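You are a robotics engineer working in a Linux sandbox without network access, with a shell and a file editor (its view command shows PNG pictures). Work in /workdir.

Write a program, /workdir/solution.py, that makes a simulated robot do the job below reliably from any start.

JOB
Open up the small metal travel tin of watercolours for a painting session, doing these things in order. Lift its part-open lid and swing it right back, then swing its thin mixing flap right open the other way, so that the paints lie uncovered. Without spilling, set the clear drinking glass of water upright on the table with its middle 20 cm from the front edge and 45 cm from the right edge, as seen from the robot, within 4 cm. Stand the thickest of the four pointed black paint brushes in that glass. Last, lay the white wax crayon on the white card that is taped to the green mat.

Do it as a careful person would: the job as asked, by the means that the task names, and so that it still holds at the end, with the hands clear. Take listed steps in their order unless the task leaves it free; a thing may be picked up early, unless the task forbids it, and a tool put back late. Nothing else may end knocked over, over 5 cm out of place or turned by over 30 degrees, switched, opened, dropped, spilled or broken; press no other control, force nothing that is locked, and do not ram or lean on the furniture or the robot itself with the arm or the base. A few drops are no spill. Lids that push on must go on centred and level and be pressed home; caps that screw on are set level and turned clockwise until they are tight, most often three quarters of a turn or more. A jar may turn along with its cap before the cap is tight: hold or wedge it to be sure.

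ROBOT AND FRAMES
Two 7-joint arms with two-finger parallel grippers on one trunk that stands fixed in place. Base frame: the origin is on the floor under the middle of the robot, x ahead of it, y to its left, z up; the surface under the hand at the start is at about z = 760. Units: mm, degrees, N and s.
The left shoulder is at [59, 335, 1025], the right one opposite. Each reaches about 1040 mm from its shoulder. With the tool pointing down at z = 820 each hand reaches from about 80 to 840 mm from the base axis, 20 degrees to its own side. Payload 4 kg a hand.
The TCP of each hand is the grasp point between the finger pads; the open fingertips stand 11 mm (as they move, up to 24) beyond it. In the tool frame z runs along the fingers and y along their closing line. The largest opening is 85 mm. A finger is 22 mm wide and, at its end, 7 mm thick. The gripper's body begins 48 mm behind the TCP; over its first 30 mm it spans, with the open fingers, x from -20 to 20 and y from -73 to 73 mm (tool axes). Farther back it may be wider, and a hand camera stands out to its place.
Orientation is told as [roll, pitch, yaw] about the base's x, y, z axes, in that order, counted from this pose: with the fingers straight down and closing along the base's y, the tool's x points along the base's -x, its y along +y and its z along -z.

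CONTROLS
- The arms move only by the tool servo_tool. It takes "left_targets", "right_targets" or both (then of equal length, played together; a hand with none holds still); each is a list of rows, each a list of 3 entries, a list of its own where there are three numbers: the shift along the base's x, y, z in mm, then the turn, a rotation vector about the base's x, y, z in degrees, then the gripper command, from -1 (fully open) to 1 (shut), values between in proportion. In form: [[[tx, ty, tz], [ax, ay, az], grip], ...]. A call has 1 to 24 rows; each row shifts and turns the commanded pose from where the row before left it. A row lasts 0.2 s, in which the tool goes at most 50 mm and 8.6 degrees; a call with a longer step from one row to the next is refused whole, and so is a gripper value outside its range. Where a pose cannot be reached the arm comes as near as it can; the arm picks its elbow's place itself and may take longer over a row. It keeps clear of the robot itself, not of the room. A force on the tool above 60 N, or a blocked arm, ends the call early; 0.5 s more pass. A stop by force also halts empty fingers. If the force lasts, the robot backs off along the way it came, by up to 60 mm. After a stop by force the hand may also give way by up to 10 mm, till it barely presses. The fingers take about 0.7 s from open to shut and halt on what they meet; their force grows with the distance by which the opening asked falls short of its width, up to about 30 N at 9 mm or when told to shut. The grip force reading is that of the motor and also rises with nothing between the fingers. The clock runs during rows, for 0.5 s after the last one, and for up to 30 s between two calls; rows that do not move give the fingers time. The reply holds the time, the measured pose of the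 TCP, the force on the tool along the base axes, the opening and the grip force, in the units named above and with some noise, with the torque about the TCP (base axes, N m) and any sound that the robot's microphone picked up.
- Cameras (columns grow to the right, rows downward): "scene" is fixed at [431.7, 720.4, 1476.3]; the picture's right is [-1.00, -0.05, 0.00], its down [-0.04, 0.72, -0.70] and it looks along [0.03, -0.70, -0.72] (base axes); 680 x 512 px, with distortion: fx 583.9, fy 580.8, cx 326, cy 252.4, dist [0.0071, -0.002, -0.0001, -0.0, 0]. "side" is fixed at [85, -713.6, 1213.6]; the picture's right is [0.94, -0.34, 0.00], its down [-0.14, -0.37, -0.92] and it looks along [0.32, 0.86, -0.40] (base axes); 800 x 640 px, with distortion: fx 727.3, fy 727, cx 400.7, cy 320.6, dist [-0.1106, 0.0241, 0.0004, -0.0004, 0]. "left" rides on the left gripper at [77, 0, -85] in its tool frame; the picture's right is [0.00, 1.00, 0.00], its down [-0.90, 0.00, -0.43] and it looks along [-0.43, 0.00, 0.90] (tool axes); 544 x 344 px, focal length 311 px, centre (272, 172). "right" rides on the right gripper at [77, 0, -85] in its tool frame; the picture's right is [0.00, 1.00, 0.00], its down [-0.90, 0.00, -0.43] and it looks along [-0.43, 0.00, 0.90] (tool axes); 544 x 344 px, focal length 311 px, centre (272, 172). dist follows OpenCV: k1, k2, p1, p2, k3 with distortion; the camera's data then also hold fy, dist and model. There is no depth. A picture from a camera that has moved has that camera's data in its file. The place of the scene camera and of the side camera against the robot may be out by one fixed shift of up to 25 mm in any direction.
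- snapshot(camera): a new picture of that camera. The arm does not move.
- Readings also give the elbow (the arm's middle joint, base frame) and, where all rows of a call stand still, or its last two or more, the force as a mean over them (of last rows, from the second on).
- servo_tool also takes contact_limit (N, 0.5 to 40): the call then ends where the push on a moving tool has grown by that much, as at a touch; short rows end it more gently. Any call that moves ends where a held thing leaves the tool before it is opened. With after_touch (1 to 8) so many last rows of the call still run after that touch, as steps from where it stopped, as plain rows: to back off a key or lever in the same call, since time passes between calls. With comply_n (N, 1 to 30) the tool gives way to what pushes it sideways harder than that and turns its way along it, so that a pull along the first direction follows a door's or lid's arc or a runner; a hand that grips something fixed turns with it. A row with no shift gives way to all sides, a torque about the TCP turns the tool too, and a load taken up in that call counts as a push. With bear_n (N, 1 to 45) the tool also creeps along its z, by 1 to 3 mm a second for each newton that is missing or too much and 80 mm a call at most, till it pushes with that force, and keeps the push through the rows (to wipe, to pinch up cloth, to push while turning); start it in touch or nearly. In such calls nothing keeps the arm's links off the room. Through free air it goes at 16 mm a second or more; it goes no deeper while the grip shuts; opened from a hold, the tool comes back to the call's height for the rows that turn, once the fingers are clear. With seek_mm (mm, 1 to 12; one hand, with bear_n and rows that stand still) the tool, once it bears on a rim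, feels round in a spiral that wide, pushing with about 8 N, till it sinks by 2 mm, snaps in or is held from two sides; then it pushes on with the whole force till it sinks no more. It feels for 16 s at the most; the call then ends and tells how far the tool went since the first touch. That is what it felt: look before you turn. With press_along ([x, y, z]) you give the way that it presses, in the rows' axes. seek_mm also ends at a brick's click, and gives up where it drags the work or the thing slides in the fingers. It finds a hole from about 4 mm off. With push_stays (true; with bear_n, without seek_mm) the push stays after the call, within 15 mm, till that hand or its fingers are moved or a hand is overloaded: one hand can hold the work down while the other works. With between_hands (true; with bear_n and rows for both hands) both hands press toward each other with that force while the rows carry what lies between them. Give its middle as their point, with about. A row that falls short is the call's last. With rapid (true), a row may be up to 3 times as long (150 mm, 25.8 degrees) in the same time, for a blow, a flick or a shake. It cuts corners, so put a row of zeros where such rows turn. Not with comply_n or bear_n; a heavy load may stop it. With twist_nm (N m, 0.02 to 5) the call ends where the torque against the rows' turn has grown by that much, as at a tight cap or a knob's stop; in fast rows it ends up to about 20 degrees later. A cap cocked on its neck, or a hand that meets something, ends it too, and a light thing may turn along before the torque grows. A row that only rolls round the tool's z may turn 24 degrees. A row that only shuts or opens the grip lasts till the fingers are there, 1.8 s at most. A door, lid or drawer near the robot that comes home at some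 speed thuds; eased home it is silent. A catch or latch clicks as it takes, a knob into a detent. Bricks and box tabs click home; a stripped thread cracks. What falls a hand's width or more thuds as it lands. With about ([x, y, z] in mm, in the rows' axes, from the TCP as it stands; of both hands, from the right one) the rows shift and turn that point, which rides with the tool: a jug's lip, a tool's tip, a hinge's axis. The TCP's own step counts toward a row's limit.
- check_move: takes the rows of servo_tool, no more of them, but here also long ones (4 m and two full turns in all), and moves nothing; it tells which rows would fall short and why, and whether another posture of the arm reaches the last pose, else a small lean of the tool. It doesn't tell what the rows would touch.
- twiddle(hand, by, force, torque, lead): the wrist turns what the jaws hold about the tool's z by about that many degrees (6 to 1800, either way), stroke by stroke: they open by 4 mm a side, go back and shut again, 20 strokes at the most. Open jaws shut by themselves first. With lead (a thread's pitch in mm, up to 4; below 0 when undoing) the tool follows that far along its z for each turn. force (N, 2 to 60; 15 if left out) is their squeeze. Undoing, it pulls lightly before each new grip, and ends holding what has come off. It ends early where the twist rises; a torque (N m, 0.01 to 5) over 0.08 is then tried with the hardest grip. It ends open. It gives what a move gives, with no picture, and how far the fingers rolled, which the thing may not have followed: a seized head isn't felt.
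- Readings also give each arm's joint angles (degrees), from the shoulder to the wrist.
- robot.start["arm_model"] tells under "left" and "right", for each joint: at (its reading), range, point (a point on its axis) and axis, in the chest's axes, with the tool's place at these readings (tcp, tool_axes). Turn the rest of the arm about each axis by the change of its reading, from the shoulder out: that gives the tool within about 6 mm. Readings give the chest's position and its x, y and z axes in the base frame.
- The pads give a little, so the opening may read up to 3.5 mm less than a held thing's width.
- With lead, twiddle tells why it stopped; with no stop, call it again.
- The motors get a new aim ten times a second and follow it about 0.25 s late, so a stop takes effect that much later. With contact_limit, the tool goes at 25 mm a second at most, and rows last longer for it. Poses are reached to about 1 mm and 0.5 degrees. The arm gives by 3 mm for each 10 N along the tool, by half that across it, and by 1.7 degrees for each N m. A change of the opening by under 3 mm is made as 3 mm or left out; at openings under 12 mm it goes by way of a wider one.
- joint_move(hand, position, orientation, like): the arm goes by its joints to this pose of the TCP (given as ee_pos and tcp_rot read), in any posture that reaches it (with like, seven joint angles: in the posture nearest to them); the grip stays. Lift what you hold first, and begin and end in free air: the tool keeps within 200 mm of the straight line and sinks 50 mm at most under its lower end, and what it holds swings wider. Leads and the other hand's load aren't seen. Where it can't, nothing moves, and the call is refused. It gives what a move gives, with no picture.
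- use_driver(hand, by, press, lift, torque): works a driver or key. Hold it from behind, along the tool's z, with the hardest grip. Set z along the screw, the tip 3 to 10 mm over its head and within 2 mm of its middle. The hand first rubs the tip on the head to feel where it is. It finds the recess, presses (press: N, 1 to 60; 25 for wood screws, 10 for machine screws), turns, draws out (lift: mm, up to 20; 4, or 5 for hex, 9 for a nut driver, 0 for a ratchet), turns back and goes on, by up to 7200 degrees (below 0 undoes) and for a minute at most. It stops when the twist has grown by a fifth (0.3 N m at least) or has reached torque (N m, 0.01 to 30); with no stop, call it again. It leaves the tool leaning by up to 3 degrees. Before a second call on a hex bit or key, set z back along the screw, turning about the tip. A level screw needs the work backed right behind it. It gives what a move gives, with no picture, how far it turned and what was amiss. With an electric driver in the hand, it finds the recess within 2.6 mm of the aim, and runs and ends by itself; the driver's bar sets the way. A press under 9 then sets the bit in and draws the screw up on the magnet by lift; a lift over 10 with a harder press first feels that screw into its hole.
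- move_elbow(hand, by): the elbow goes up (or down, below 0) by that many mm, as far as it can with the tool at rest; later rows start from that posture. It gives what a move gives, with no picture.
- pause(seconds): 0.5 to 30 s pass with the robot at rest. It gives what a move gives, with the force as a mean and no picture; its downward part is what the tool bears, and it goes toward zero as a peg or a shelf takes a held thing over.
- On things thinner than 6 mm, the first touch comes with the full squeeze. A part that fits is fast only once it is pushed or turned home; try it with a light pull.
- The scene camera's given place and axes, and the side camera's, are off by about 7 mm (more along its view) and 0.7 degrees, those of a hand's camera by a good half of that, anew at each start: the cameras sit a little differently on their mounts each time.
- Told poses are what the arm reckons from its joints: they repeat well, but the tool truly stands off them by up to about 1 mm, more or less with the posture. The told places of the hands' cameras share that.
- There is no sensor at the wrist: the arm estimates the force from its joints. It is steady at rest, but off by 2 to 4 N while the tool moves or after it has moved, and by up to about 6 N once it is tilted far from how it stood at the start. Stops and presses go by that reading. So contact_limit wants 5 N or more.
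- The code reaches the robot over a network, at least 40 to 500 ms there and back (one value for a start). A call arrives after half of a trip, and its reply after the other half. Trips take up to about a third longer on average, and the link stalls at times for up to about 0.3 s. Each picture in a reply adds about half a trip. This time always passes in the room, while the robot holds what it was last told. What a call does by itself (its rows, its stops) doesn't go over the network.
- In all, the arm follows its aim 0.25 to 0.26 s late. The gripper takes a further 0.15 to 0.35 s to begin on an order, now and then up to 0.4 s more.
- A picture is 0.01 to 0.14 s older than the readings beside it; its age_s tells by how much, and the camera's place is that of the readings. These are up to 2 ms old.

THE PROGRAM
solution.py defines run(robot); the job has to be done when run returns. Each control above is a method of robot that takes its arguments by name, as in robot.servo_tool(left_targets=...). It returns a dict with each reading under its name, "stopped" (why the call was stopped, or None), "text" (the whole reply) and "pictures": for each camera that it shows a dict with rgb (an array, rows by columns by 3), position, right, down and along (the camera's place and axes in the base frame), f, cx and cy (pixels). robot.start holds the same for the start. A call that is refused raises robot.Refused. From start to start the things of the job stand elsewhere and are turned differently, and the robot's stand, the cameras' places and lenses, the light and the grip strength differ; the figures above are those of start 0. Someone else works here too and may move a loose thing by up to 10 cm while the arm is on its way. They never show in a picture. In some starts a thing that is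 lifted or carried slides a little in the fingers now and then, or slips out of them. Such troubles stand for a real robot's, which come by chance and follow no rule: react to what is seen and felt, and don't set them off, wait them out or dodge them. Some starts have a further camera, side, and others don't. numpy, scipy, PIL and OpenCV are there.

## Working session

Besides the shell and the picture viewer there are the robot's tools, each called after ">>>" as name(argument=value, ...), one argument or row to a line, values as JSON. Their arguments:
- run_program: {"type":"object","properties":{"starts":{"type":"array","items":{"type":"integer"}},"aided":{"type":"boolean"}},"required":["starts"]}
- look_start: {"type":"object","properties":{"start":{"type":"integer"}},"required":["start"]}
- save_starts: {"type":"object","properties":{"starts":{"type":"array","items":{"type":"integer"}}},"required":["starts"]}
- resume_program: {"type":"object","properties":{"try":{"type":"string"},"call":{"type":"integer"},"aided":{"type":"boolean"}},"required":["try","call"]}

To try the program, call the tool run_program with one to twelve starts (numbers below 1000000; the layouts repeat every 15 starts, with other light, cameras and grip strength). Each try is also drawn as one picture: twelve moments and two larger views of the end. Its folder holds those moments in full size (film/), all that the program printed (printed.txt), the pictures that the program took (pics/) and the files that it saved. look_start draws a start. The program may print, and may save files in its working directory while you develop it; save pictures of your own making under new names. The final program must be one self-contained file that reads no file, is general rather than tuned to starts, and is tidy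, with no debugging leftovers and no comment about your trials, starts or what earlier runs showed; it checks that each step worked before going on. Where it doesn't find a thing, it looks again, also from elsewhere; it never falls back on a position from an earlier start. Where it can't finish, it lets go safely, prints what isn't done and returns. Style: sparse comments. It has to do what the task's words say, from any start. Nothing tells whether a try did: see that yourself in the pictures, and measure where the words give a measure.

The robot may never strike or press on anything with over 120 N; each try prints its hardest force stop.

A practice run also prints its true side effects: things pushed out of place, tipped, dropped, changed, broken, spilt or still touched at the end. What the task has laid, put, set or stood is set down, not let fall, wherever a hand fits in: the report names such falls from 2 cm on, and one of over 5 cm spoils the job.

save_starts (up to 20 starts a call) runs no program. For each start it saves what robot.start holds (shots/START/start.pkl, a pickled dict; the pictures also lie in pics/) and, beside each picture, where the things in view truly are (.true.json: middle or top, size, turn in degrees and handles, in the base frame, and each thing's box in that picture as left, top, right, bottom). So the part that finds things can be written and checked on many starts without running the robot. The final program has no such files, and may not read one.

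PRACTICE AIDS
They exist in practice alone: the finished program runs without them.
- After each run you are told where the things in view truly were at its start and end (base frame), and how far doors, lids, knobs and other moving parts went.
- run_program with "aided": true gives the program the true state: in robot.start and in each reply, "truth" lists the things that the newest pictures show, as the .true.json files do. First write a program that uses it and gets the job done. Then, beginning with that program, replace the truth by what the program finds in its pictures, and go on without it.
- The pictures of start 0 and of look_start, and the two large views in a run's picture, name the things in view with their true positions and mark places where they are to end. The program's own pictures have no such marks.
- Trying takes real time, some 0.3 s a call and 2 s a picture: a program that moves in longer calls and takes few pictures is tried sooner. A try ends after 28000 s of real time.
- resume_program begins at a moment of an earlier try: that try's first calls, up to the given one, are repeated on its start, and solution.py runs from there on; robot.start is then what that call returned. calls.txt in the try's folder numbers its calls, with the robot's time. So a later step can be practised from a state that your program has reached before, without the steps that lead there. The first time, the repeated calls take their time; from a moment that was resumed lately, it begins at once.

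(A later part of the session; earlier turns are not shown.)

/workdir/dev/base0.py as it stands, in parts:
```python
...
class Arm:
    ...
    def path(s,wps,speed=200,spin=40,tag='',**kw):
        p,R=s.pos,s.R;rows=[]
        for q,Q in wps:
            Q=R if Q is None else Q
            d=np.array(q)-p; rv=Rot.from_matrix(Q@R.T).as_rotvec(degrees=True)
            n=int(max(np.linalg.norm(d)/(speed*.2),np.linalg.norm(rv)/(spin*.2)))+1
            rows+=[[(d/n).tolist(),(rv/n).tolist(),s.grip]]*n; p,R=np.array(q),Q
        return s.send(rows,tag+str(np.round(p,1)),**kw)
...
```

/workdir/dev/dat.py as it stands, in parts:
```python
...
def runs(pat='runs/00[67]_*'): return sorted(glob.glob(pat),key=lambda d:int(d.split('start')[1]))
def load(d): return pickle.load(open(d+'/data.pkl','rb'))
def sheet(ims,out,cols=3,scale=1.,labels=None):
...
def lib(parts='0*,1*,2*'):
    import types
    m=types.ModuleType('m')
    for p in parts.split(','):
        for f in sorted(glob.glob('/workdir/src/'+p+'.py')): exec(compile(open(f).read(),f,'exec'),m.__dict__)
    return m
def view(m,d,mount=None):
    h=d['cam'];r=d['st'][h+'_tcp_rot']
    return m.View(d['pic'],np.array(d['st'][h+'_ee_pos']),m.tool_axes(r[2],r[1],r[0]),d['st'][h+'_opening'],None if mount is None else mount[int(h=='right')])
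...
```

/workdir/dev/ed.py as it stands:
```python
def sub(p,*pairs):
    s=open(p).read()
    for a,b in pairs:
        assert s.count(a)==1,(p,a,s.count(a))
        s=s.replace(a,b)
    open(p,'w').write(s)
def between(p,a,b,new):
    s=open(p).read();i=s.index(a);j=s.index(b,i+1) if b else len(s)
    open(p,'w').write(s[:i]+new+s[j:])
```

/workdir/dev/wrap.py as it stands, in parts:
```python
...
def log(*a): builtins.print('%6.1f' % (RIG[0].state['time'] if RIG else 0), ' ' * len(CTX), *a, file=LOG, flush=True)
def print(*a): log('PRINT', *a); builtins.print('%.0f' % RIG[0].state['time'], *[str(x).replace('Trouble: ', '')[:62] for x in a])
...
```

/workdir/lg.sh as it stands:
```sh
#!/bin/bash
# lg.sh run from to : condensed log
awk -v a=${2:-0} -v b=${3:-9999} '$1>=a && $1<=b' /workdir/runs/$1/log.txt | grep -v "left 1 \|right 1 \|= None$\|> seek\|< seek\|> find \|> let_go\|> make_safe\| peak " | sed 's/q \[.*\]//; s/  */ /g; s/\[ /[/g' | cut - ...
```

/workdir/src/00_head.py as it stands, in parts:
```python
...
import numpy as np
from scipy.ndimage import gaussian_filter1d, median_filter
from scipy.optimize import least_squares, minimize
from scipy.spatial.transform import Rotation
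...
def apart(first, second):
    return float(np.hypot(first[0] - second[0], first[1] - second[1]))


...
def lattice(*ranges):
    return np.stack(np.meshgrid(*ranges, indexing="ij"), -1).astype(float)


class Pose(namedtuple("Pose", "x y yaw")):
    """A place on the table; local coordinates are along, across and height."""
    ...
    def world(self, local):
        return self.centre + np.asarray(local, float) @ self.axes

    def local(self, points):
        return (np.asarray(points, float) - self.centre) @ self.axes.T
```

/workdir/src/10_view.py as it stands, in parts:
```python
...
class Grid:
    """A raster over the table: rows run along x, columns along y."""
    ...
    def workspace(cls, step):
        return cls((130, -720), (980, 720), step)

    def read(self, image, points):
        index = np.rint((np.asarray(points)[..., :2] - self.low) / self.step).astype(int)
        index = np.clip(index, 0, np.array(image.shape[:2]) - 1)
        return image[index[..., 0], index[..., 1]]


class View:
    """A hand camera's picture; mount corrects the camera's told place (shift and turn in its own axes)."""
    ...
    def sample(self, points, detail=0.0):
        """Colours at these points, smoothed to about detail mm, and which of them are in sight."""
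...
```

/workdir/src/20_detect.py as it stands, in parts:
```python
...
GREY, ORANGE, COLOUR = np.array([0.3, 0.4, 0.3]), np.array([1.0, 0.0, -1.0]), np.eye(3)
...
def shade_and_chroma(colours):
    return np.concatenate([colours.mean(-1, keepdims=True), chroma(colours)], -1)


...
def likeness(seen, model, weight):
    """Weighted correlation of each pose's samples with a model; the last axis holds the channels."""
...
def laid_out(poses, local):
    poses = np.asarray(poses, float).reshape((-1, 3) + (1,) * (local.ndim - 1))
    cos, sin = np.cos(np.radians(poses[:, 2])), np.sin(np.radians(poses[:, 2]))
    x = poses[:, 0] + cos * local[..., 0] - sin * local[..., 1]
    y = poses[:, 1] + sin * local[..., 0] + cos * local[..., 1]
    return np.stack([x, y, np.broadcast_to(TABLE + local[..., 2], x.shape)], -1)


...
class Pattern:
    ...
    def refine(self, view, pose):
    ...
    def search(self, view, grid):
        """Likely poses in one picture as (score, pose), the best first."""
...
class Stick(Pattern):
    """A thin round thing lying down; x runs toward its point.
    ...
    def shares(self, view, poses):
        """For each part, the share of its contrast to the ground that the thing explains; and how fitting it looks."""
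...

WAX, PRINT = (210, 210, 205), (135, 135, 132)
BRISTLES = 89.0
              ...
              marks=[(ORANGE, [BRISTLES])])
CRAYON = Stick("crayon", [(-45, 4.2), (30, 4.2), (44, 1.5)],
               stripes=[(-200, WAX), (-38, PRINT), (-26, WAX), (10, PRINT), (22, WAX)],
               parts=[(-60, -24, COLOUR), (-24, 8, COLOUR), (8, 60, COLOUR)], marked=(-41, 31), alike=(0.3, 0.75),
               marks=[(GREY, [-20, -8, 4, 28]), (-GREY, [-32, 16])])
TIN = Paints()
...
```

View /workdir/v/a.png

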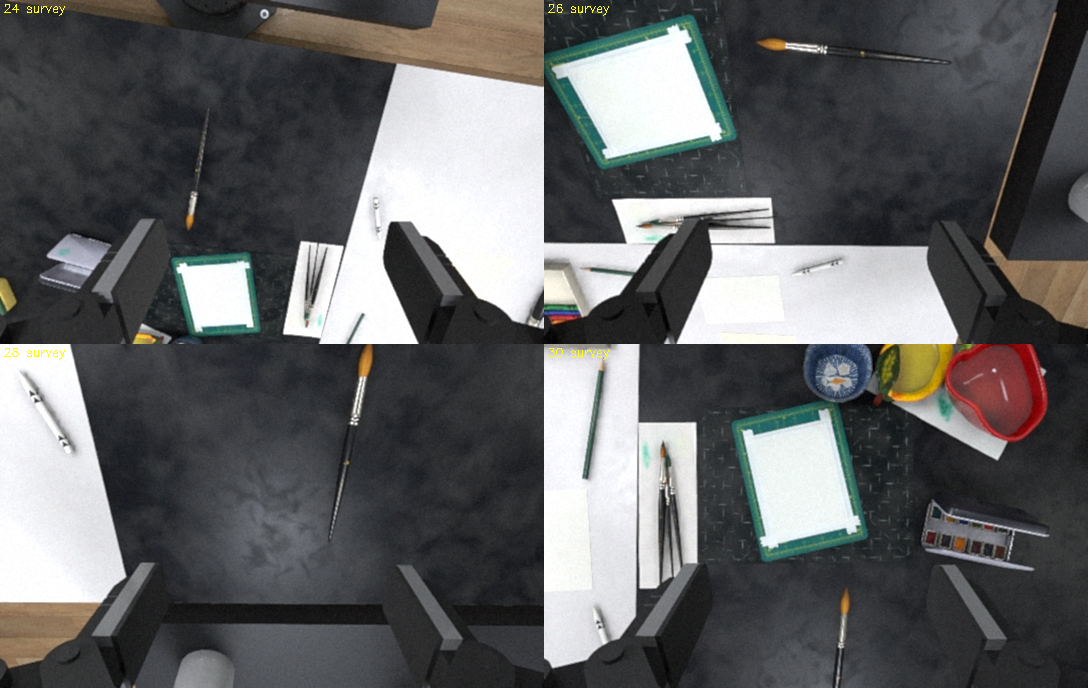

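```bash
cd /workdir && grep -n "crayon.*(4[78][0-9]\.[0-9] 4[56][0-9]" runs/014_start70/log.txt | cut -c1-170 | head -20; cat > dev/t_white.py <<'E'
import sys;sys.path.insert(0,'dev')
from dat import *
m=lib();D=load('runs/014_start70')
p=m.Pose(485,460,21)
ims=[];lab=[]
for i,d in enumerate(D):
    if i<13: continue
    v=m.View(d['pic'],*d['args'])
    c,s=v.sample(p.world(m.CRAYON.axis)[None])
    if s.all():
        sc,q=m.CRAYON.refine(v,p); sh,f=m.CRAYON.shares(v,[q])
        print(i,d['ctx'][-2:],'%.2f'%sc,np.array(q),sh.ravel(),f,'dist %.0f'%np.linalg.norm(v.position-p.centre))
        if len(ims)<12:
            g=q.world(m.lattice(np.arange(-20,20,.25),np.arange(-60,60,.25),[4.2])[:,:,0][...,[1,0,2]])
            ims.append(v.sample(g)[0]);lab.append(i)
sheet(ims,'v/a.png',3,.8,lab)
E
python dev/t_white.py | head -24
```

```text
77:  73.0  > lay (. (crayon -3 0 0 26.4) left [478.2 461.  786.1  20.    0.    0. ] (481.0 462.0 20))
119: 107.4  > lay (. (crayon -3 0 0 26.4) left [478.2 461.  786.1  20.    0.    0. ] (481.0 462.0 20))
236: 206.8   search crayon ((0.55 (485.8 459.6 21.6)) (0.41 (442.1 438.6 44.0)) (0.41 (442.1 438.9 43.6)))
737: 500.9     search crayon ((0.51 (486.2 460.4 22.8)) (0.51 (486.6 460.7 22.8)) (0.49 (469.3 453.9 201.4)))
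1078: 682.2     search crayon ((0.57 (485.5 459.3 21.6)) (0.55 (468.6 453.1 200.4)) (0.41 (445.1 439.4 48.0)))
1436: 913.6     search crayon ((0.60 (483.2 460.5 20.8)) (0.55 (466.7 454.8 200.2)) (0.40 (770.5 351.1 29.0)))
1532: 913.6     search crayon ((0.41 (484.1 461.0 381.6)) (0.39 (443.4 439.7 48.6)) (0.39 (442.8 439.9 49.0)))
1944:1135.6     search crayon ((0.48 (486.2 460.7 23.2)) (0.47 (469.1 453.7 201.6)) (0.41 (442.3 439.0 44.2)))
2294:1247.5     search crayon ((0.54 (486.4 460.3 21.4)) (0.39 (444.0 439.7 48.6)) (0.38 (441.9 439.2 44.0)))
2696:1462.3     search crayon ((0.59 (483.3 458.4 21.0)) (0.59 (483.5 458.6 20.6)) (0.56 (467.8 453.3 199.4)))
26 ['survey', 'look'] 0.63 [482.44 455.3   19.8 ] [0.64 0.64 0.63] [0.99] dist 521
28 ['survey', 'look'] 0.54 [489.  452.4  21. ] [0.61 0.54 0.56] [0.99] dist 422
77 ['seek', 'look'] 0.52 [482.62 459.95  20.4 ] [0.71 0.57 0.59] [0.89] dist 523
79 ['seek', 'look'] 0.51 [486.13 460.58  23.2 ] [0.57 0.5  0.53] [1.] dist 425
94 ['seek', 'look'] 0.51 [484.91 462.21  23.6 ] [0.63 0.52 0.51] [0.98] dist 525
96 ['seek', 'look'] 0.57 [485.01 458.97  20.6 ] [0.63 0.57 0.57] [0.99] dist 423
116 ['seek', 'look'] 0.60 [482.79 460.43  21.4 ] [0.68 0.6  0.6 ] [1.] dist 525
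118 ['seek', 'look'] 0.41 [483.98 461.05  21.6 ] [0.68 0.4  0.57] [0.92] dist 426
136 ['seek', 'look'] 0.63 [483.82 460.35  20.4 ] [0.68 0.64 0.64] [0.98] dist 524
138 ['seek', 'look'] 0.48 [486.96 460.7   22.2 ] [0.6  0.52 0.52] [0.91] dist 426
150 ['seek', 'look'] 0.60 [483.6 460.6  21. ] [0.69 0.63 0.62] [0.96] dist 523
152 ['seek', 'look'] 0.54 [486.01 459.97  20.6 ] [0.62 0.56 0.56] [0.95] dist 425
170 ['seek', 'look'] 0.56 [482.98 461.05  21.6 ] [0.73 0.55 0.55] [0.99] dist 524
172 ['seek', 'look'] 0.58 [484.6 459.   21. ] [0.6  0.59 0.59] [0.99] dist 426
```

View /workdir/v/a.png

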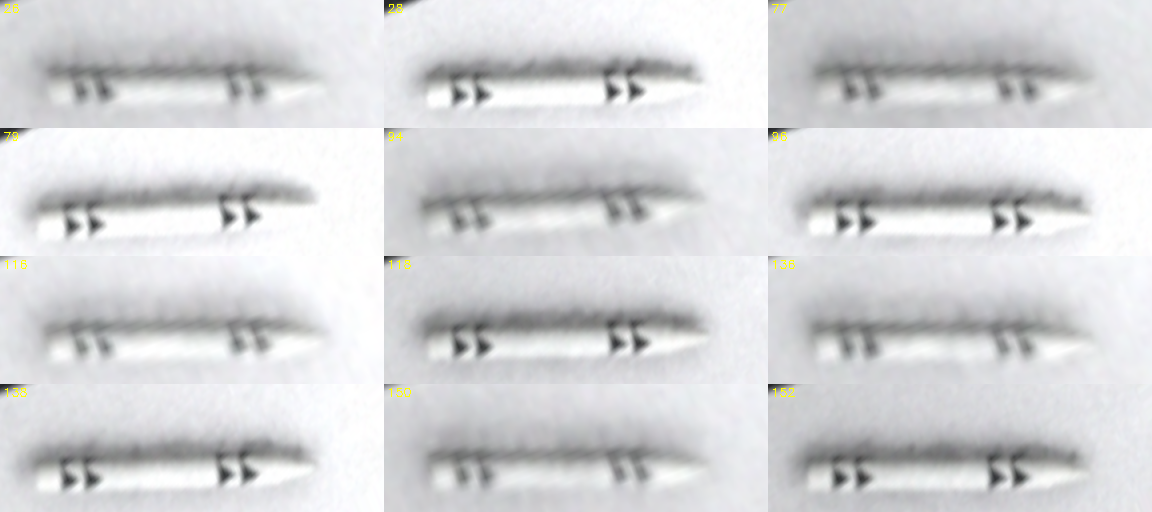

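```bash
cd /workdir && cp -r src /tmp/src_014 && python - <<'E'
import sys;sys.path.insert(0,'dev')
from ed import *
sub('src/20_detect.py',
('''WAX, PRINT = (210''','''class WhiteStick(Stick):
    """On a white ground only its stripes tell it from its shadow."""

    def on_white(self, view, poses):
        colours, seen = view.sample(laid_out(poses, self.local[self.marked]), 3.0)
        looks, model = (shade_and_chroma(gaussian_filter1d(each, 1.2, 1) - np.median(each, 1, keepdims=True))
                        for each in (colours, self.body[None, self.marked]))
        white = np.median(colours.min(-1), 1)[:, [0, 6, -1]].min(1)
        return likeness(looks, model, seen) * seen.mean((1, 2)) * np.interp(white, (90, 130), (0, 0.9))

    def score(self, view, poses):
        return np.maximum(super().score(view, poses), self.on_white(view, poses))


WAX, PRINT = (210'''),
('''CRAYON = Stick("crayon", [(-45, 4.2), (30, 4.2), (44, 1.5)],
               stripes=[(-200, WAX), (-38, PRINT), (-26, WAX), (10, PRINT), (22, WAX)],
               parts=[(-60, -24, COLOUR), (-24, 8, COLOUR), (8, 60, COLOUR)], marked=(-41, 31), alike=(0.3, 0.75),
               marks=[(GREY, [-20, -8, 4, 28]), (-GREY, [-32, 16])])''',
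'''CRAYON = WhiteStick("crayon", [(-45, 4.2), (30, 4.2), (44, 1.5)],
                    stripes=[(-200, WAX), (-38, PRINT), (-26, WAX), (10, PRINT), (22, WAX)],
                    parts=[(-60, -24, COLOUR), (-24, 8, COLOUR), (8, 60, COLOUR)], marked=(-41, 31), alike=(0.3, 0.75),
                    marks=[(GREY, [-20, -8, 4, 28]), (-GREY, [-32, 16])])'''))
E
python dev/t_white.py | head -24
cat > dev/t_white2.py <<'E'
import sys;sys.path.insert(0,'dev')
from dat import *
from multiprocessing import Pool
m=lib()
def f(r):
    D=load(r);out=[]
    for i,d in enumerate(D):
        if d['args'][3] is None or d['pic']['position'][2]<1000 or (i%3 and i<len(D)-1): continue
        v=m.View(d['pic'],*d['args'])
        seen=[]
        for s,p in m.CRAYON.search(v,m.Grid.workspace(2.)):
            w=m.CRAYON.on_white(v,[p])[0]
            if w>.45 and all(m.apart(p,q)>5 for q in seen): out.append((round(float(w),2),r[5:],i,int(p.x),int(p.y),int(p.yaw)%360)); seen.append(p)
    return out
R=sum(Pool(6).map(f,runs('runs/013_*')+['runs/014_start70']),[])
R.sort(reverse=True)
for r in R[:45]: print(*r,end=' | ')
E
time python dev/t_white2.py
```

```text
26 ['survey', 'look'] 0.79 [481.05 463.87  19.4 ] [0.17 0.   0.  ] [0.96] dist 521
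28 ['survey', 'look'] 0.79 [485.43 459.92  20.  ] [0.45 0.39 0.42] [0.97] dist 422
77 ['seek', 'look'] 0.77 [482.4 469.   21. ] [0.03 0.21 0.  ] [0.97] dist 523
79 ['seek', 'look'] 0.80 [482.02 467.55  20.4 ] [0.42 0.38 0.39] [0.97] dist 425
94 ['seek', 'look'] 0.51 [484.91 462.21  23.6 ] [0.63 0.52 0.51] [0.98] dist 525
96 ['seek', 'look'] 0.79 [481.62 467.55  20.4 ] [0.34 0.53 0.31] [0.96] dist 423
116 ['seek', 'look'] 0.60 [482.79 460.43  21.4 ] [0.68 0.6  0.6 ] [1.] dist 525
118 ['seek', 'look'] 0.79 [481.43 467.92  20.  ] [0.34 0.48 0.4 ] [0.96] dist 426
136 ['seek', 'look'] 0.63 [483.82 460.35  20.4 ] [0.68 0.64 0.64] [0.98] dist 524
138 ['seek', 'look'] 0.79 [481.63 467.92  20.  ] [0.27 0.61 0.33] [0.96] dist 426
150 ['seek', 'look'] 0.60 [483.6 460.6  21. ] [0.69 0.63 0.62] [0.96] dist 523
152 ['seek', 'look'] 0.54 [486.01 459.97  20.6 ] [0.62 0.56 0.56] [0.95] dist 425
170 ['seek', 'look'] 0.56 [482.98 461.05  21.6 ] [0.73 0.55 0.55] [0.99] dist 524
172 ['seek', 'look'] 0.58 [484.6 459.   21. ] [0.6  0.59 0.59] [0.99] dist 426
Still running in the background as job /tmp/bash_jobs.1000/6b704606a0dd (pid 4538).
```

View /workdir/v/a.png

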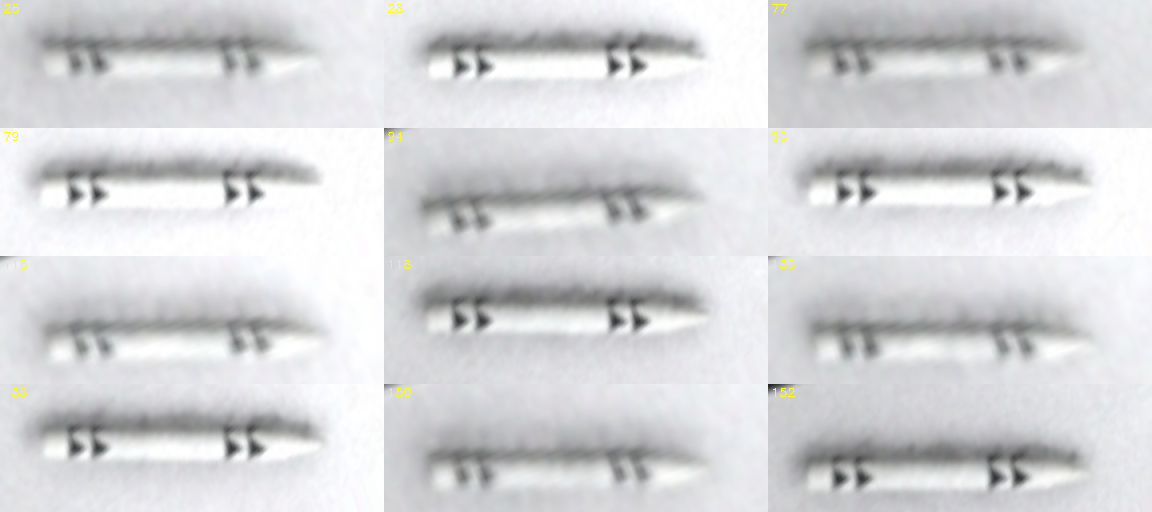

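```bash
cd /workdir && kill -- -$(cat /tmp/bash_jobs.1000/6b704606a0dd/pid); nproc; python - <<'E'
import sys;sys.path.insert(0,'dev')
from ed import *
between('src/20_detect.py','class WhiteStick(Stick):','WAX, PRINT = (210','''class WhiteStick(Stick):
    """On a white ground only its stripes tell it from its shadow."""

    def score(self, view, poses):
        colours, seen = view.sample(laid_out(poses, self.local[self.marked]), 3.0)
        looks, model = (shade_and_chroma(gaussian_filter1d(each, 1.2, 1) - each.mean(1, keepdims=True))
                        for each in (colours, self.body[None, self.marked]))
        white = np.interp(colours[:, :, [0, -1]].min(-1).mean(1).min(1), (90, 130), (0, 1))
        return white * 0.9 * likeness(looks, model, seen) * seen.mean((1, 2)) + (1 - white) * super().score(view, poses)


''')
E
grep -n "WAX, PRINT = " src/20_detect.py; cat dev/ed.py | head -20; python dev/t_white.py | cut -c1-70 | head -24
```

```text
2
215:WAX, PRINT = (210, 210, 205), (135, 135, 132)
def sub(p,*pairs):
    s=open(p).read()
    for a,b in pairs:
        assert s.count(a)==1,(p,a,s.count(a))
        s=s.replace(a,b)
    open(p,'w').write(s)
def between(p,a,b,new):
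    s=open(p).read();i=s.index(a);j=s.index(b,i+1) if b else len(s)
    open(p,'w').write(s[:i]+new+s[j:])
26 ['survey', 'look'] 0.77 [481.06 463.84  19.  ] [0.11 0.   0.  ] [0.
28 ['survey', 'look'] 0.78 [485.43 459.92  20.  ] [0.45 0.39 0.42] [0.
77 ['seek', 'look'] 0.75 [482.  468.4  21. ] [0.19 0.04 0.  ] [0.97] d
79 ['seek', 'look'] 0.79 [482.  467.4  21. ] [0.49 0.34 0.38] [0.97] d
94 ['seek', 'look'] 0.78 [482.  468.6  21. ] [0.04 0.   0.  ] [0.97] d
96 ['seek', 'look'] 0.78 [482.01 467.37  20.6 ] [0.4  0.44 0.37] [0.96
116 ['seek', 'look'] 0.76 [481.6 468.   21. ] [0. 0. 0.] [0.97] dist 5
118 ['seek', 'look'] 0.79 [481.42 467.95  20.4 ] [0.37 0.47 0.39] [0.9
136 ['seek', 'look'] 0.75 [482.63 468.52  20.  ] [0.22 0.   0.  ] [0.9
138 ['seek', 'look'] 0.78 [482.01 467.57  20.6 ] [0.4  0.45 0.38] [0.9
150 ['seek', 'look'] 0.72 [482.02 468.55  20.4 ] [0.21 0.   0.  ] [0.9
152 ['seek', 'look'] 0.78 [482.01 467.97  20.6 ] [0.35 0.5  0.39] [0.9
170 ['seek', 'look'] 0.75 [482. 469.  21.] [0.18 0.   0.  ] [0.97] dis
172 ['seek', 'look'] 0.78 [482.01 467.58  20.8 ] [0.47 0.38 0.39] [0.9
```

```bash
cd /workdir && cat > dev/t_white2.py <<'E'
import sys;sys.path.insert(0,'dev')
from dat import *
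import time
m=lib()
def f(r):
    D=load(r);out=[]
    I=[i for i,d in enumerate(D) if d['args'][3] is not None and d['pic']['position'][2]>1000]
    for i in I[::6][:6]+I[-1:]+[2,3,6,7]:
        d=D[i]
        v=m.View(d['pic'],*d['args'])
        R=m.CRAYON.search(v,m.Grid.workspace(2.))
        seen=[];o=[]
        for s,p in R:
            if s>.45 and all(m.apart(p,q)>5 for q in seen): o.append('%.2f(%d,%d,%d)'%(s,p.x,p.y,p.yaw%360)); seen.append(p)
        if o: out.append('%d:'%i+' '.join(o[:2]))
    print(r[5:],' | '.join(out),flush=True)
for r in runs('runs/013_*')[:8]+['runs/014_start70']: f(r)
E
time timeout 550 python dev/t_white2.py
```

```text
013_start45 22:0.49(604,-208,1) 0.48(615,-210,348) | 35:0.47(605,502,143) 0.46(618,489,334) | 42:0.57(746,296,284) 0.52(740,312,103) | 48:0.52(549,-232,72) 0.51(558,-221,214) | 51:0.54(775,462,106) 0.51(818,503,37) | 2:0.90(477,293,240) 0.66(484,305,60) | 3:0.47(586,-208,23) 0.46(550,-236,234) | 6:0.54(768,463,93) 0.51(814,503,35)
013_start46 8:0.48(668,-211,341) | 33:0.82(416,161,350) 0.61(402,163,171) | 40:0.61(793,296,283) 0.57(789,313,103) | 46:0.55(603,-225,63) 0.52(598,-232,72) | 49:0.54(826,462,110) 0.53(816,462,76) | 2:0.90(418,159,351) 0.66(404,161,171) | 3:0.51(603,-235,71) 0.45(599,-244,238) | 6:0.54(820,463,93) 0.52(799,462,94)
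013_start47 8:0.60(468,47,37) 0.56(456,39,216) | 22:0.48(469,47,35) 0.47(457,39,217) | 33:0.77(457,41,216) 0.58(468,48,35) | 40:0.92(419,-21,215) 0.68(430,-14,35) | 47:0.77(745,248,284) 0.70(741,265,104) | 55:0.54(774,414,110) 0.54(764,413,76) | 3:0.56(555,-277,60) 0.54(546,-291,236) | 6:0.54(772,402,111) 0.54(761,401,74) | 7:0.48(643,-305,284) 0.47(613,-261,344)
013_start48 15:0.45(648,-352,288) | 33:0.46(668,351,122) 0.46(607,404,145) | 40:0.92(612,191,91) 0.65(612,177,271) | 47:0.58(747,202,104) 0.58(752,186,284) | 53:0.54(777,362,111) 0.53(767,362,76) | 2:0.90(447,332,70) 0.69(443,319,250) | 3:0.58(554,-332,66) 0.51(571,-317,198) | 6:0.54(774,364,109) 0.53(764,364,76)
013_start49 45:0.54(826,411,111) 0.53(815,410,76) | 51:0.61(798,242,282) 0.57(793,259,101) | 56:0.54(827,411,110) 0.54(816,411,76) | 2:0.83(344,309,248) 0.63(349,323,69) | 6:0.54(825,411,109) 0.53(815,410,76)
013_start50 15:0.90(578,58,210) 0.66(590,65,30) | 22:0.46(843,-63,109) | 40:0.50(826,365,110) 0.50(866,406,38) | 46:0.63(794,196,284) 0.57(789,214,104) | 51:0.54(825,364,108) 0.53(816,364,77) | 2:0.54(827,369,96) 0.52(812,378,9) | 3:0.54(604,-326,61) 0.53(590,-369,105) | 6:0.54(821,368,92) 0.50(671,412,137) | 7:0.46(682,-327,318)
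013_start51 41:0.53(725,414,110) 0.53(716,414,76) | 48:0.60(692,248,284) 0.60(687,264,103) | 55:0.54(724,414,109) 0.53(716,414,75) | 2:0.55(381,373,0) 0.48(563,459,140) | 3:0.54(547,-254,9) 0.52(505,-273,63) | 6:0.53(718,412,90) 0.50(571,454,138) | 7:0.47(586,-276,322)
013_start52 41:0.92(505,327,171) 0.66(520,325,351) | 48:0.59(744,249,102) 0.58(747,233,283) | 54:0.53(775,412,109) 0.50(747,412,96) | 2:0.83(503,323,171) 0.48(517,321,351) | 3:0.52(550,-280,62) 0.51(563,-268,43) | 6:0.54(774,411,91) 0.50(624,454,137) | 7:0.45(631,-272,318)
014_start70 8:0.86(289,158,79) 0.62(287,144,259) | 23:0.51(497,-375,125) 0.50(242,-514,189) | 38:0.46(743,-61,105) | 45:0.46(743,-61,104) | 65:0.55(551,408,142) 0.50(565,395,325) | 72:0.50(586,-328,316) 0.50(750,-61,151) | 178:0.53(432,-114,146) 0.49(556,-308,356) | 2:0.83(285,158,79) 0.56(282,144,260) | 3:0.59(504,-324,58) 0.57(529,-309,28) | 6:0.54(724,361,95) 0.54(719,360,75)
real	7m11.904s
user	6m56.987s
sys	0m25.453s
```

```bash
cd /workdir && cat > dev/t_white3.py <<'E'
import sys;sys.path.insert(0,'dev')
from dat import *
import re,os
m=lib()
if not os.path.exists('/tmp/oncard.pkl'):
    S=[]
    for r in runs('runs/01[23]_*'):
        if not os.path.exists(r+'/data.pkl'): continue
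        D=load(r);L=open(r+'/log.txt').read()
        x=re.findall(r'refine crayon \(([\d.]+) \(([-\d.]+) ([-\d.]+) ([-\d.]+)\)',L)[-1]
        S.append((r[-2:],D[-1],[float(a) for a in x]))
    D=load('runs/014_start70')
    for i in (79,116): S.append(('w',D[i],[0,482,468,21]))
    pickle.dump(S,open('/tmp/oncard.pkl','wb'))
S=pickle.load(open('/tmp/oncard.pkl','rb'))
ims=[];lab=[]
for r,d,x in S:
    v=m.View(d['pic'],*d['args']);p=m.Pose(*x[1:])
    sc,q=m.CRAYON.refine(v,p);s2,q2=m.CRAYON.refine(v,m.Pose(*q.world([-16,0,0])[:2],q.yaw+180))
    print(r,'old %.2f new %.2f flip %.2f'%(x[0],sc,s2),p.local(q.centre)[:2].round(1),end=' | ')
    g=q.world(m.lattice(np.arange(-15,15,.25),np.arange(-60,60,.25),[4.2])[:,:,0][...,[1,0,2]])
    ims.append(v.sample(g)[0]);lab.append(r)
sheet(ims[-16:],'v/a.png',4,.6,lab[-16:])
E
python dev/t_white3.py
```

```text
30 old 0.61 new 0.68 flip 0.66 [2.1 0.2] | 31 old 0.56 new 0.58 flip 0.56 [1.5 0.3] | 34 old 0.62 new 0.56 flip 0.53 [-0.5 -0.3] | 35 old 0.53 new 0.59 flip 0.56 [-2.5 -0.1] | 39 old 0.59 new 0.57 flip 0.53 [-0.1 -0.4] | 42 old 0.61 new 0.59 flip 0.55 [0.1 0.4] | 45 old 0.62 new 0.56 flip 0.52 [0.1 0.4] | 46 old 0.59 new 0.61 flip 0.57 [-0.6  0.1] | 47 old 0.68 new 0.81 flip 0.79 [0.7 0.5] | 48 old 0.77 new 0.83 flip 0.80 [ 0.4 -0.1] | 49 old 0.61 new 0.62 flip 0.60 [2. 0.] | 50 old 0.70 new 0.65 flip 0.63 [0.5 0.5] | 51 old 0.66 new 0.57 flip 0.55 [-0.4  0.1] | 52 old 0.61 new 0.58 flip 0.54 [-0.5 -0.5] | 53 old 0.47 new 0.57 flip 0.56 [-0.5 -0.3] | 54 old 0.61 new 0.78 flip 0.74 [-0.5 -0.3] | 55 old 0.61 new 0.59 flip 0.58 [-1.5 -0.1] | 56 old 0.60 new 0.53 flip 0.51 [0.5 0.3] | w old 0.00 new 0.79 flip 0.78 [-0.2 -0.6] | w old 0.00 new 0.76 flip 0.75 [-0.4  0.1] | 
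```

View /workdir/v/a.png

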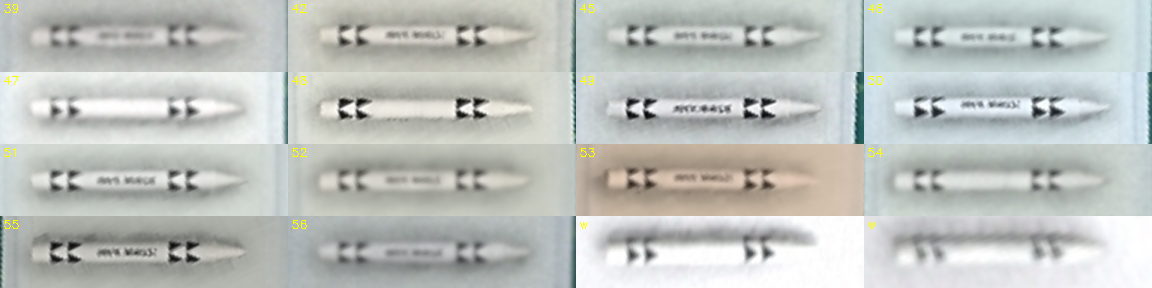

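```bash
cd /workdir && python - <<'E'
import sys;sys.path.insert(0,'dev')
from ed import *
sub('src/20_detect.py',('WAX, PRINT = (210, 210, 205), (135, 135, 132)','WAX, LABEL, PRINT = (210, 210, 205), (186, 186, 182), (135, 135, 132)'),
('(-26, WAX), (10, PRINT)','(-26, WAX), (-20, LABEL), (4, WAX), (10, PRINT)'))
E
python dev/t_white3.py; ls dev
```

```text
30 old 0.61 new 0.70 flip 0.67 [2.3 0.2] | 31 old 0.56 new 0.61 flip 0.60 [1.7 0.3] | 34 old 0.62 new 0.62 flip 0.58 [-0.4  0.1] | 35 old 0.53 new 0.63 flip 0.59 [-2.  0.] | 39 old 0.59 new 0.62 flip 0.58 [-0.1 -0.4] | 42 old 0.61 new 0.64 flip 0.59 [0.5 0.3] | 45 old 0.62 new 0.62 flip 0.56 [0.1 0.4] | 46 old 0.59 new 0.64 flip 0.61 [-0.6  0.1] | 47 old 0.68 new 0.73 flip 0.71 [0.8 0.8] | 48 old 0.77 new 0.76 flip 0.72 [ 0.6 -0.1] | 49 old 0.61 new 0.66 flip 0.63 [2. 0.] | 50 old 0.70 new 0.68 flip 0.66 [0.5 0.4] | 51 old 0.66 new 0.61 flip 0.60 [0.1 0.4] | 52 old 0.61 new 0.63 flip 0.59 [-0.1 -0.5] | 53 old 0.47 new 0.63 flip 0.57 [-0.5 -0.3] | 54 old 0.61 new 0.71 flip 0.68 [-0.5 -0.3] | 55 old 0.61 new 0.62 flip 0.60 [-1.5 -0.1] | 56 old 0.60 new 0.61 flip 0.56 [0.5 0.3] | w old 0.00 new 0.74 flip 0.70 [-0.2 -0.6] | w old 0.00 new 0.70 flip 0.64 [-0.   0.1] | base0.py
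dat.py
e1.py
e2.py
e3.py
ed.py
kin.py
scen.py
stress.py
t_cal.py
t_cal2.py
t_det.py
t_fake.py
t_fing.py
t_glass.py
t_last.py
t_leaf.py
t_lies.py
t_ov.py
t_plan.py
t_prof.py
t_show.py
t_strip.py
t_tab.py
t_tpl.py
t_white.py
t_white2.py
t_white3.py
t_x.py
wrap.py
```

```bash
cd /workdir && python - <<'E'
import sys;sys.path.insert(0,'dev')
from ed import *
sub('src/20_detect.py',('gaussian_filter1d(each, 1.2, 1) - each','gaussian_filter(each, (0, 1.6, 1.6, 0)) - each'))
sub('src/00_head.py',('import gaussian_filter1d,','import gaussian_filter, gaussian_filter1d,'),('least_squares, minimize','least_squares'))
E
python dev/t_white3.py; cat dev/t_det.py
```

```text
30 old 0.61 new 0.43 flip 0.41 [ 2.1 -0.3] | 31 old 0.56 new 0.51 flip 0.49 [ 0.9 -0.4] | 34 old 0.62 new 0.54 flip 0.52 [-1.  -0.5] | 35 old 0.53 new 0.49 flip 0.47 [-2.8 -0.6] | 39 old 0.59 new 0.53 flip 0.50 [-0.  -0.2] | 42 old 0.61 new 0.51 flip 0.48 [-0.5 -0.1] | 45 old 0.62 new 0.52 flip 0.50 [-0.   0.3] | 46 old 0.59 new 0.51 flip 0.49 [-1.1  0. ] | 47 old 0.68 new 0.54 flip 0.53 [ 0.4 -0.1] | 48 old 0.77 new 0.46 flip 0.45 [-0.  -0.4] | 49 old 0.61 new 0.43 flip 0.40 [ 1.5 -1. ] | 50 old 0.70 new 0.47 flip 0.45 [ 0.1 -0.6] | 51 old 0.66 new 0.50 flip 0.49 [-0.7 -0.7] | 52 old 0.61 new 0.53 flip 0.51 [-0.4 -0. ] | 53 old 0.47 new 0.44 flip 0.46 [-1.6 -0.5] | 54 old 0.61 new 0.54 flip 0.52 [-0.4  0.4] | 55 old 0.61 new 0.48 flip 0.47 [-1.5  0.9] | 56 old 0.60 new 0.52 flip 0.51 [-0.3 -0.2] | w old 0.00 new 0.48 flip 0.48 [-0.4  0.1] | w old 0.00 new 0.46 flip 0.44 [-1.   1.8] | from dat import *
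import sys,time,collections
m=lib()
which=sys.argv[1]
pat,name,tags={'tin':(m.TIN,None,'A B C D tin_hi tin_lo tin_lid tin_open'),'brush':(m.BRUSH,'thick paint brush','A B C D brush1000 brush900 crayon_laid'),'crayon':(m.CRAYON,'white wax crayon','A B C D crayon1020 crayon900 crayon810 crayon786 crayon_laid tin_open brush_top')}[which]
def parts(v,p):
    pat.score(v,[p]);return np.ravel(getattr(pat,'last',[0])).round(2).tolist()
IM=[];GI=[]
def crop(v,p): return v.sample(p.world(m.lattice(np.linspace(pat.local[0,0,0],pat.local[-1,0,0],200),np.linspace(-2,2,70)*pat.local[0,-1,1],[pat.local[0,0,2]])[:,:,0]))[0]
T=collections.defaultdict(list);F=[];t0=time.time();n=0
for r in runs():
    for d in load(r):
        if d['tag'] not in tags.split(): continue
        v=view(m,d,mounts(r));K=d['truth'];n+=1
        tp=m.Pose(*K[name]['centre'][:2],K[name]['yaw']) if name else m.Pose(*(np.array(K['watercolour tin lid']['pivot'])-34*m.heading(-11))[:2],-11)
        vis=v.sample(m.laid_out([tp],pat.local))[1].mean()
        res=pat.search(v)
        good=[(s,p) for s,p in res if m.apart(p,tp)<22];bad=[(s,p) for s,p in res if m.apart(p,tp)>=22]
        if good and vis>.8: s,p=good[0];GI.append((s,len(IM)));IM.append(crop(v,p));T[d['tag']].append((s,*tp.local(p.centre)[:2],m.wrap(p.yaw-tp.yaw),vis,*parts(v,p)))
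        elif vis>.8: print('MISS',r,d['tag'],d['cam'],round(vis,2),pat.refine(v,tp)[0])
        if bad: F.append((round(bad[0][0],2),r[-7:],d['tag'],d['cam'],np.round(bad[0][1]).tolist(),round(m.apart(bad[0][1],tp)),parts(v,bad[0][1]),len(IM)));IM.append(crop(v,bad[0][1]))
for t,a in T.items():
    a=np.array(a);print(t,len(a),'score',np.sort(a[:,0])[[0,min(1,len(a)-1),len(a)//2,-1]],'mean',a[:,1:4].mean(0),'max',abs(a[:,1:4]).max(0),'vis of worst',a[a[:,0].argmin(),4:].round(2),'med',np.median(a[:,5:],0))
for f in sorted(F,reverse=True)[:5]: print(f)
print((time.time()-t0)/n)

S=[(f[0],f[-1]) for f in sorted(F,reverse=True)[:16]]+sorted(GI)[:16]
sheet([IM[i] for _,i in S],'v/%s.png'%which,16,1,[round(s,2) for s,_ in S])
```

```bash
cd /workdir && python - <<'E'
import sys;sys.path.insert(0,'dev')
from ed import *
sub('src/20_detect.py',('gaussian_filter(each, (0, 1.6, 1.6, 0)) - each.mean(1, keepdims=True))','gaussian_filter(each - each.mean(1, keepdims=True), (0, 1.6, 1.2, 0)))'))
E
python dev/t_white3.py
cat > dev/t_white2.py <<'E'
import sys;sys.path.insert(0,'dev')
from dat import *
import time,os,re
m=lib()
if not os.path.exists('/tmp/mix.pkl'):
    S=[]
    for r in runs('runs/013_*')+['runs/014_start70']:
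        D=load(r)
        mount=[d['args'][3] for d in D if d['args'][3] is not None and d['pic']['position'][1]>100][-1]
        for i in (0,2,3,4,6,len(D)-2):
            d=dict(D[i]); S.append((r[-2:],i,d))
    pickle.dump(S,open('/tmp/mix.pkl','wb'))
S=pickle.load(open('/tmp/mix.pkl','rb'));A=[]
for r,i,d in S:
    v=m.View(d['pic'],*d['args'])
    seen=[]
    for s,p in m.CRAYON.search(v,m.Grid.workspace(2.)):
        if s>.45 and all(m.apart(p,q)>25 for q in seen):
            seen.append(p);g=p.world(m.lattice(np.arange(-15,15,.75),np.arange(-60,60,.75),[4.2])[:,:,0][...,[1,0,2]])
            A.append((s,r,i,v.sample(g)[0]))
A.sort(key=lambda a:-a[0]);A=A[:84]
sheet([a[3] for a in A],'v/a.png',7,1,['%.2f %s:%d'%a[:3] for a in A])
E
time timeout 570 python dev/t_white2.py
```

```text
30 old 0.61 new 0.81 flip 0.78 [ 2.6 -0.1] | 31 old 0.56 new 0.72 flip 0.72 [1.6 0.7] | 34 old 0.62 new 0.73 flip 0.70 [-0.4 -0.1] | 35 old 0.53 new 0.77 flip 0.74 [-2.2 -0.6] | 39 old 0.59 new 0.72 flip 0.68 [ 0.3 -0.5] | 42 old 0.61 new 0.76 flip 0.71 [0.1 0.5] | 45 old 0.62 new 0.73 flip 0.68 [0.1 0.6] | 46 old 0.59 new 0.76 flip 0.73 [-0.7 -0.2] | 47 old 0.68 new 0.77 flip 0.77 [1.2 0.7] | 48 old 0.77 new 0.80 flip 0.77 [0.7 0.2] | 49 old 0.61 new 0.80 flip 0.78 [2. 0.] | 50 old 0.70 new 0.80 flip 0.79 [0.7 1.2] | 51 old 0.66 new 0.75 flip 0.73 [-0.3  0.4] | 52 old 0.61 new 0.72 flip 0.68 [-0.2 -1. ] | 53 old 0.47 new 0.71 flip 0.66 [-0.5  0.7] | 54 old 0.61 new 0.73 flip 0.72 [-0.1 -0.4] | 55 old 0.61 new 0.77 flip 0.75 [-1.4  0.3] | 56 old 0.60 new 0.70 flip 0.68 [0.4 0.1] | w old 0.00 new 0.77 flip 0.74 [-0.1 -0.3] | w old 0.00 new 0.72 flip 0.64 [-0.   0.1] | 
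real	4m50.604s
user	4m51.075s
sys	0m6.036s
```

View /workdir/v/a.png

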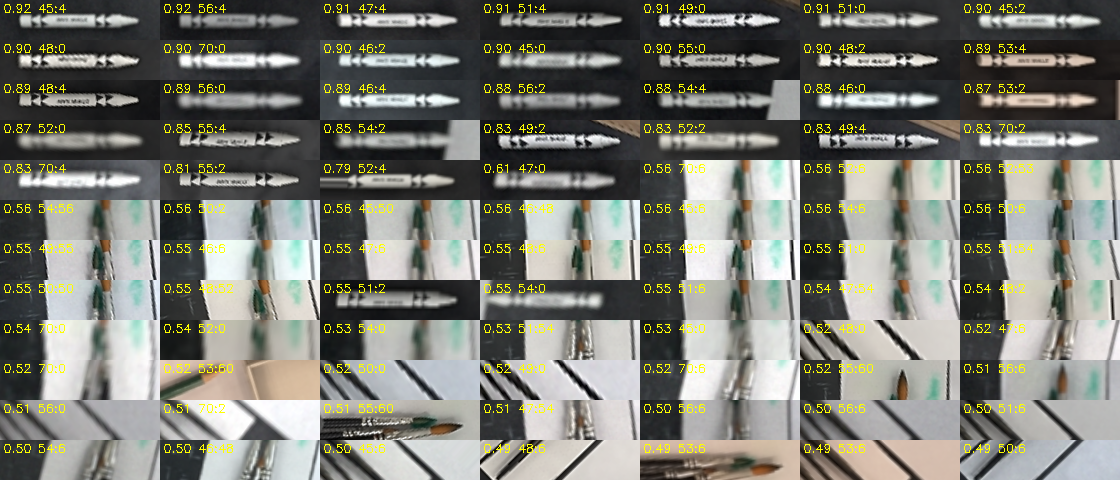

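```bash
cd /workdir && python - <<'E'
import sys;sys.path.insert(0,'dev')
from ed import *
sub('src/20_detect.py',('colours[:, :, [0, -1]].min(-1).mean(1).min(1), (90, 130), (0, 1))','colours[:, :, [0, -1]].mean(-1).min((1, 2)), (80, 115), (0, 1))'))
E
python dev/t_white3.py | sed 's/\[[^]]*\]//g'; sed -i 's/A=A\[:84\]/A=A[21:56]/' dev/t_white2.py; time timeout 570 python dev/t_white2.py
```

```text
30 old 0.61 new 0.81 flip 0.78  | 31 old 0.56 new 0.72 flip 0.72  | 34 old 0.62 new 0.73 flip 0.70  | 35 old 0.53 new 0.77 flip 0.74  | 39 old 0.59 new 0.72 flip 0.68  | 42 old 0.61 new 0.76 flip 0.71  | 45 old 0.62 new 0.73 flip 0.68  | 46 old 0.59 new 0.76 flip 0.73  | 47 old 0.68 new 0.77 flip 0.77  | 48 old 0.77 new 0.80 flip 0.77  | 49 old 0.61 new 0.80 flip 0.78  | 50 old 0.70 new 0.80 flip 0.79  | 51 old 0.66 new 0.75 flip 0.73  | 52 old 0.61 new 0.72 flip 0.68  | 53 old 0.47 new 0.71 flip 0.66  | 54 old 0.61 new 0.73 flip 0.72  | 55 old 0.61 new 0.77 flip 0.75  | 56 old 0.60 new 0.70 flip 0.68  | w old 0.00 new 0.77 flip 0.74  | w old 0.00 new 0.72 flip 0.64  | 
real	5m27.313s
user	5m14.104s
sys	0m21.319s
```

View /workdir/v/a.png

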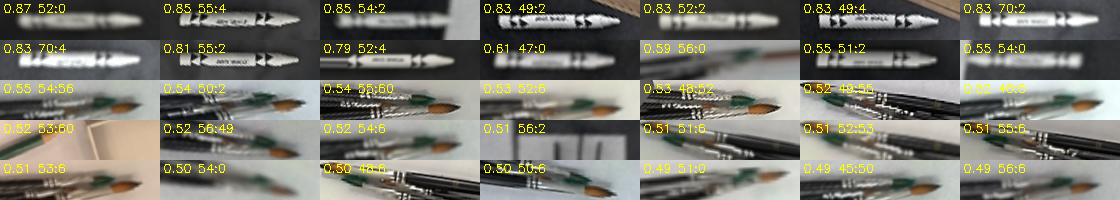

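```bash
cd /workdir && ./lg.sh 014_start60 255 345 120 | grep -v "rim_near" | head -70
```

```text
 255.0 left 5 [619.3 164.6 1006.9 162.5 22.1 -0.1] F [0.4 -1. 1. ] w 84.8 
 255.9 pic 46
 255.9 < leaf_angle ((. .) (680.8 66.4 349.0) flap) = 177.0
 255.9 < open_leaf = True
 255.9 < open_flap = True
 255.9 > place_glass (.)
 255.9 > find_glass (. left)
 258.1 left 6 [501.7 58.1 1006.6 148.2 21.7 -0.1] F [0.1 0.8 1. ] w 84.8 
 259.0 pic 47
 259.0 < find_glass = ([535. 36. 760.] .)
 259.0 > make_room (. <function Job.place_glass.<locals>.<lambda> at 0x7f1f2b203c40> left)
 259.0 < make_room = False
 259.0 > take_glass (. left [535. 36. 760.] -127.1)
 261.8 left 9 [534.1 35.6 874.8 143. 0.1 0.2] F [0.6 -0.1 2.2] w 84.8 
 262.7 pic 48
 266.8 left 15 [533.1 37.6 829.6 143. 0.1 0.1] F [0.1 -0.8 1.4] w 84.8 
 267.6 pic 49
 269.8 > carry_glass (. left [470. -50. 760.])
 271.1 left 3 [533.2 37.6 845.6 142.6 -0.2 0. ] F [-1.1 -0.7 -4.2] w 78.9 
 272.0 pic 50
 275.2 left 10 [497.4 11.5 846.5 142.6 -0.2 0. ] F [-1.2 -0.2 -4.1] w 78.9 
 276.1 pic 51
 278.2 left 8 [485.1 2.9 847.3 142.6 0. 0.1] F [-1.1 -0.2 0.4] w 79.2 stopped in row 5 (left hand): the force on the too
 279.1 pic 52
 280.9 left 5 [478.6 -2.3 847.2 142.5 0. 0.1] F [-0.9 -0.8 1.6] w 79.2 stopped in row 4 (left hand): the force on the to
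 281.8 pic 53
 283.5 left 3 [476. -3.4 847.4 142.6 0. 0.1] F [-0.7 -0.6 4.3] w 79.2 stopped in row 3 (left hand): the force on the too
 284.4 pic 54
 286.0 left 2 [476.4 -3.1 847.4 142.6 0. 0.1] F [-0.3 0.6 2.6] w 79.2 stopped in row 2 (left hand): the force on the too
 286.9 pic 55
 288.5 left 2 [475. -4.4 847.2 142.8 0. 0.1] F [-0.4 -1.3 3.1] w 79.2 stopped in row 2 (left hand): the force on the too
 289.4 pic 56
 291.1 left 2 [474.6 -4.6 847.2 142.7 0.1 0.1] F [-0.4 0.5 1.7] w 79.2 stopped in row 2 (left hand): the force on the to
 292.0 pic 57
 293.7 left 2 [473.1 -5.2 847.4 142.9 0.2 -0.1] F [-1.4 0.3 0.9] w 79.2 stopped in row 2 (left hand): the force on the t
 294.6 pic 58
 296.2 left 2 [471.5 -6.6 847.2 142.9 0.3 -0.1] F [0.1 -0.5 -1.4] w 79.2 stopped in row 2 (left hand): the force on the 
 297.1 pic 59
 299.2 pic 60
 301.0 left 9 [468.3 -16.9 847.4 142.3 0.2 0.1] F [-0.4 0.4 3.4] w 79.2 stopped in row 3 (left hand): the force on the t
 301.9 pic 61
 303.4 left 7 [467.8 -18.1 847.3 142.4 0.2 0.1] F [-0.5 -1.3 2.8] w 79.2 stopped in row 2 (left hand): the force on the 
 304.3 pic 62
 305.8 left 7 [468.9 -19.5 847.4 142.4 0.1 0.1] F [1.9 -1.9 3.3] w 79.2 stopped in row 2 (left hand): the force on the t
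 306.7 pic 63
 308.6 left 7 [468.8 -25.8 847.2 142.9 -0.1 0. ] F [-1.1 0.4 3.8] w 79.2 stopped in row 4 (left hand): the force on the 
 309.5 pic 64
 311.4 left 5 [469.7 -35.9 847.3 142.5 -0.2 0. ] F [-1.2 0.8 2.8] w 79.2 stopped in row 4 (left hand): the force on the 
 312.3 pic 65
 313.9 left 3 [470. -36.9 847.5 142.5 -0.2 0. ] F [0.8 -0.3 3.1] w 79.2 stopped in row 2 (left hand): the force on the t
 314.7 pic 66
 316.3 left 3 [469.7 -37.5 847.2 142.5 -0.2 0. ] F [0.3 0. 2.8] w 79.2 stopped in row 2 (left hand): the force on the to
 317.1 pic 67
 318.9 left 3 [470.3 -43.1 847.2 142.5 0.2 0. ] F [0.9 0. 2.5] w 79.2 stopped in row 3 (left hand): the force on the too
 319.8 pic 68
 321.5 left 2 [470.3 -46.2 847.1 142.5 0.2 0. ] F [-0.5 -0.7 0.2] w 79.2 stopped in row 2 (left hand): the force on the 
 321.5 ! carry_glass Trouble('something is in the way of the glass')
 321.5 ! place_glass Trouble('something is in the way of the glass')
 321.5 PRINT Trouble: something is in the way of the glass
 322.8 left 8 [470.4 -45.9 847.1 142.6 0.2 0. ] F [-0.2 -0.1 0.4] w 79.2 stopped in row 3 (left hand): the force on the 
 324.1 left 8 [470.4 -45.9 847.1 142.5 0.2 0. ] F [-0.1 0.1 0.9] w 79.2 stopped in row 3 (left hand): the force on the t
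 327.0 left 4 [470.7 -45.6 882.6 142.6 -0.1 -0.1] F [-1.4 0.1 -0.8] w 85.1 
 328.9 left 6 [470.6 -45.4 1009.7 142.6 -0.1 -0.2] F [1. 0.7 0.1] w 85.1 
 332.5 > place_glass (.)
 332.5 > find_glass (. right)
 336.2 left 15 [378.3 449.9 1099.9 149.9 0.2 -0.2] F [-0.2 0.1 -0.8] w 85.1 
 339.5 right 12 [437.8 -68.4 1008.2 -145. 21.9 0.1] F [0.6 0.7 0.5] w 85.1 
 340.4 pic 69
 340.4 < find_glass = ([471.3 -49.2 760. ] .)
 340.4 < place_glass = True
```

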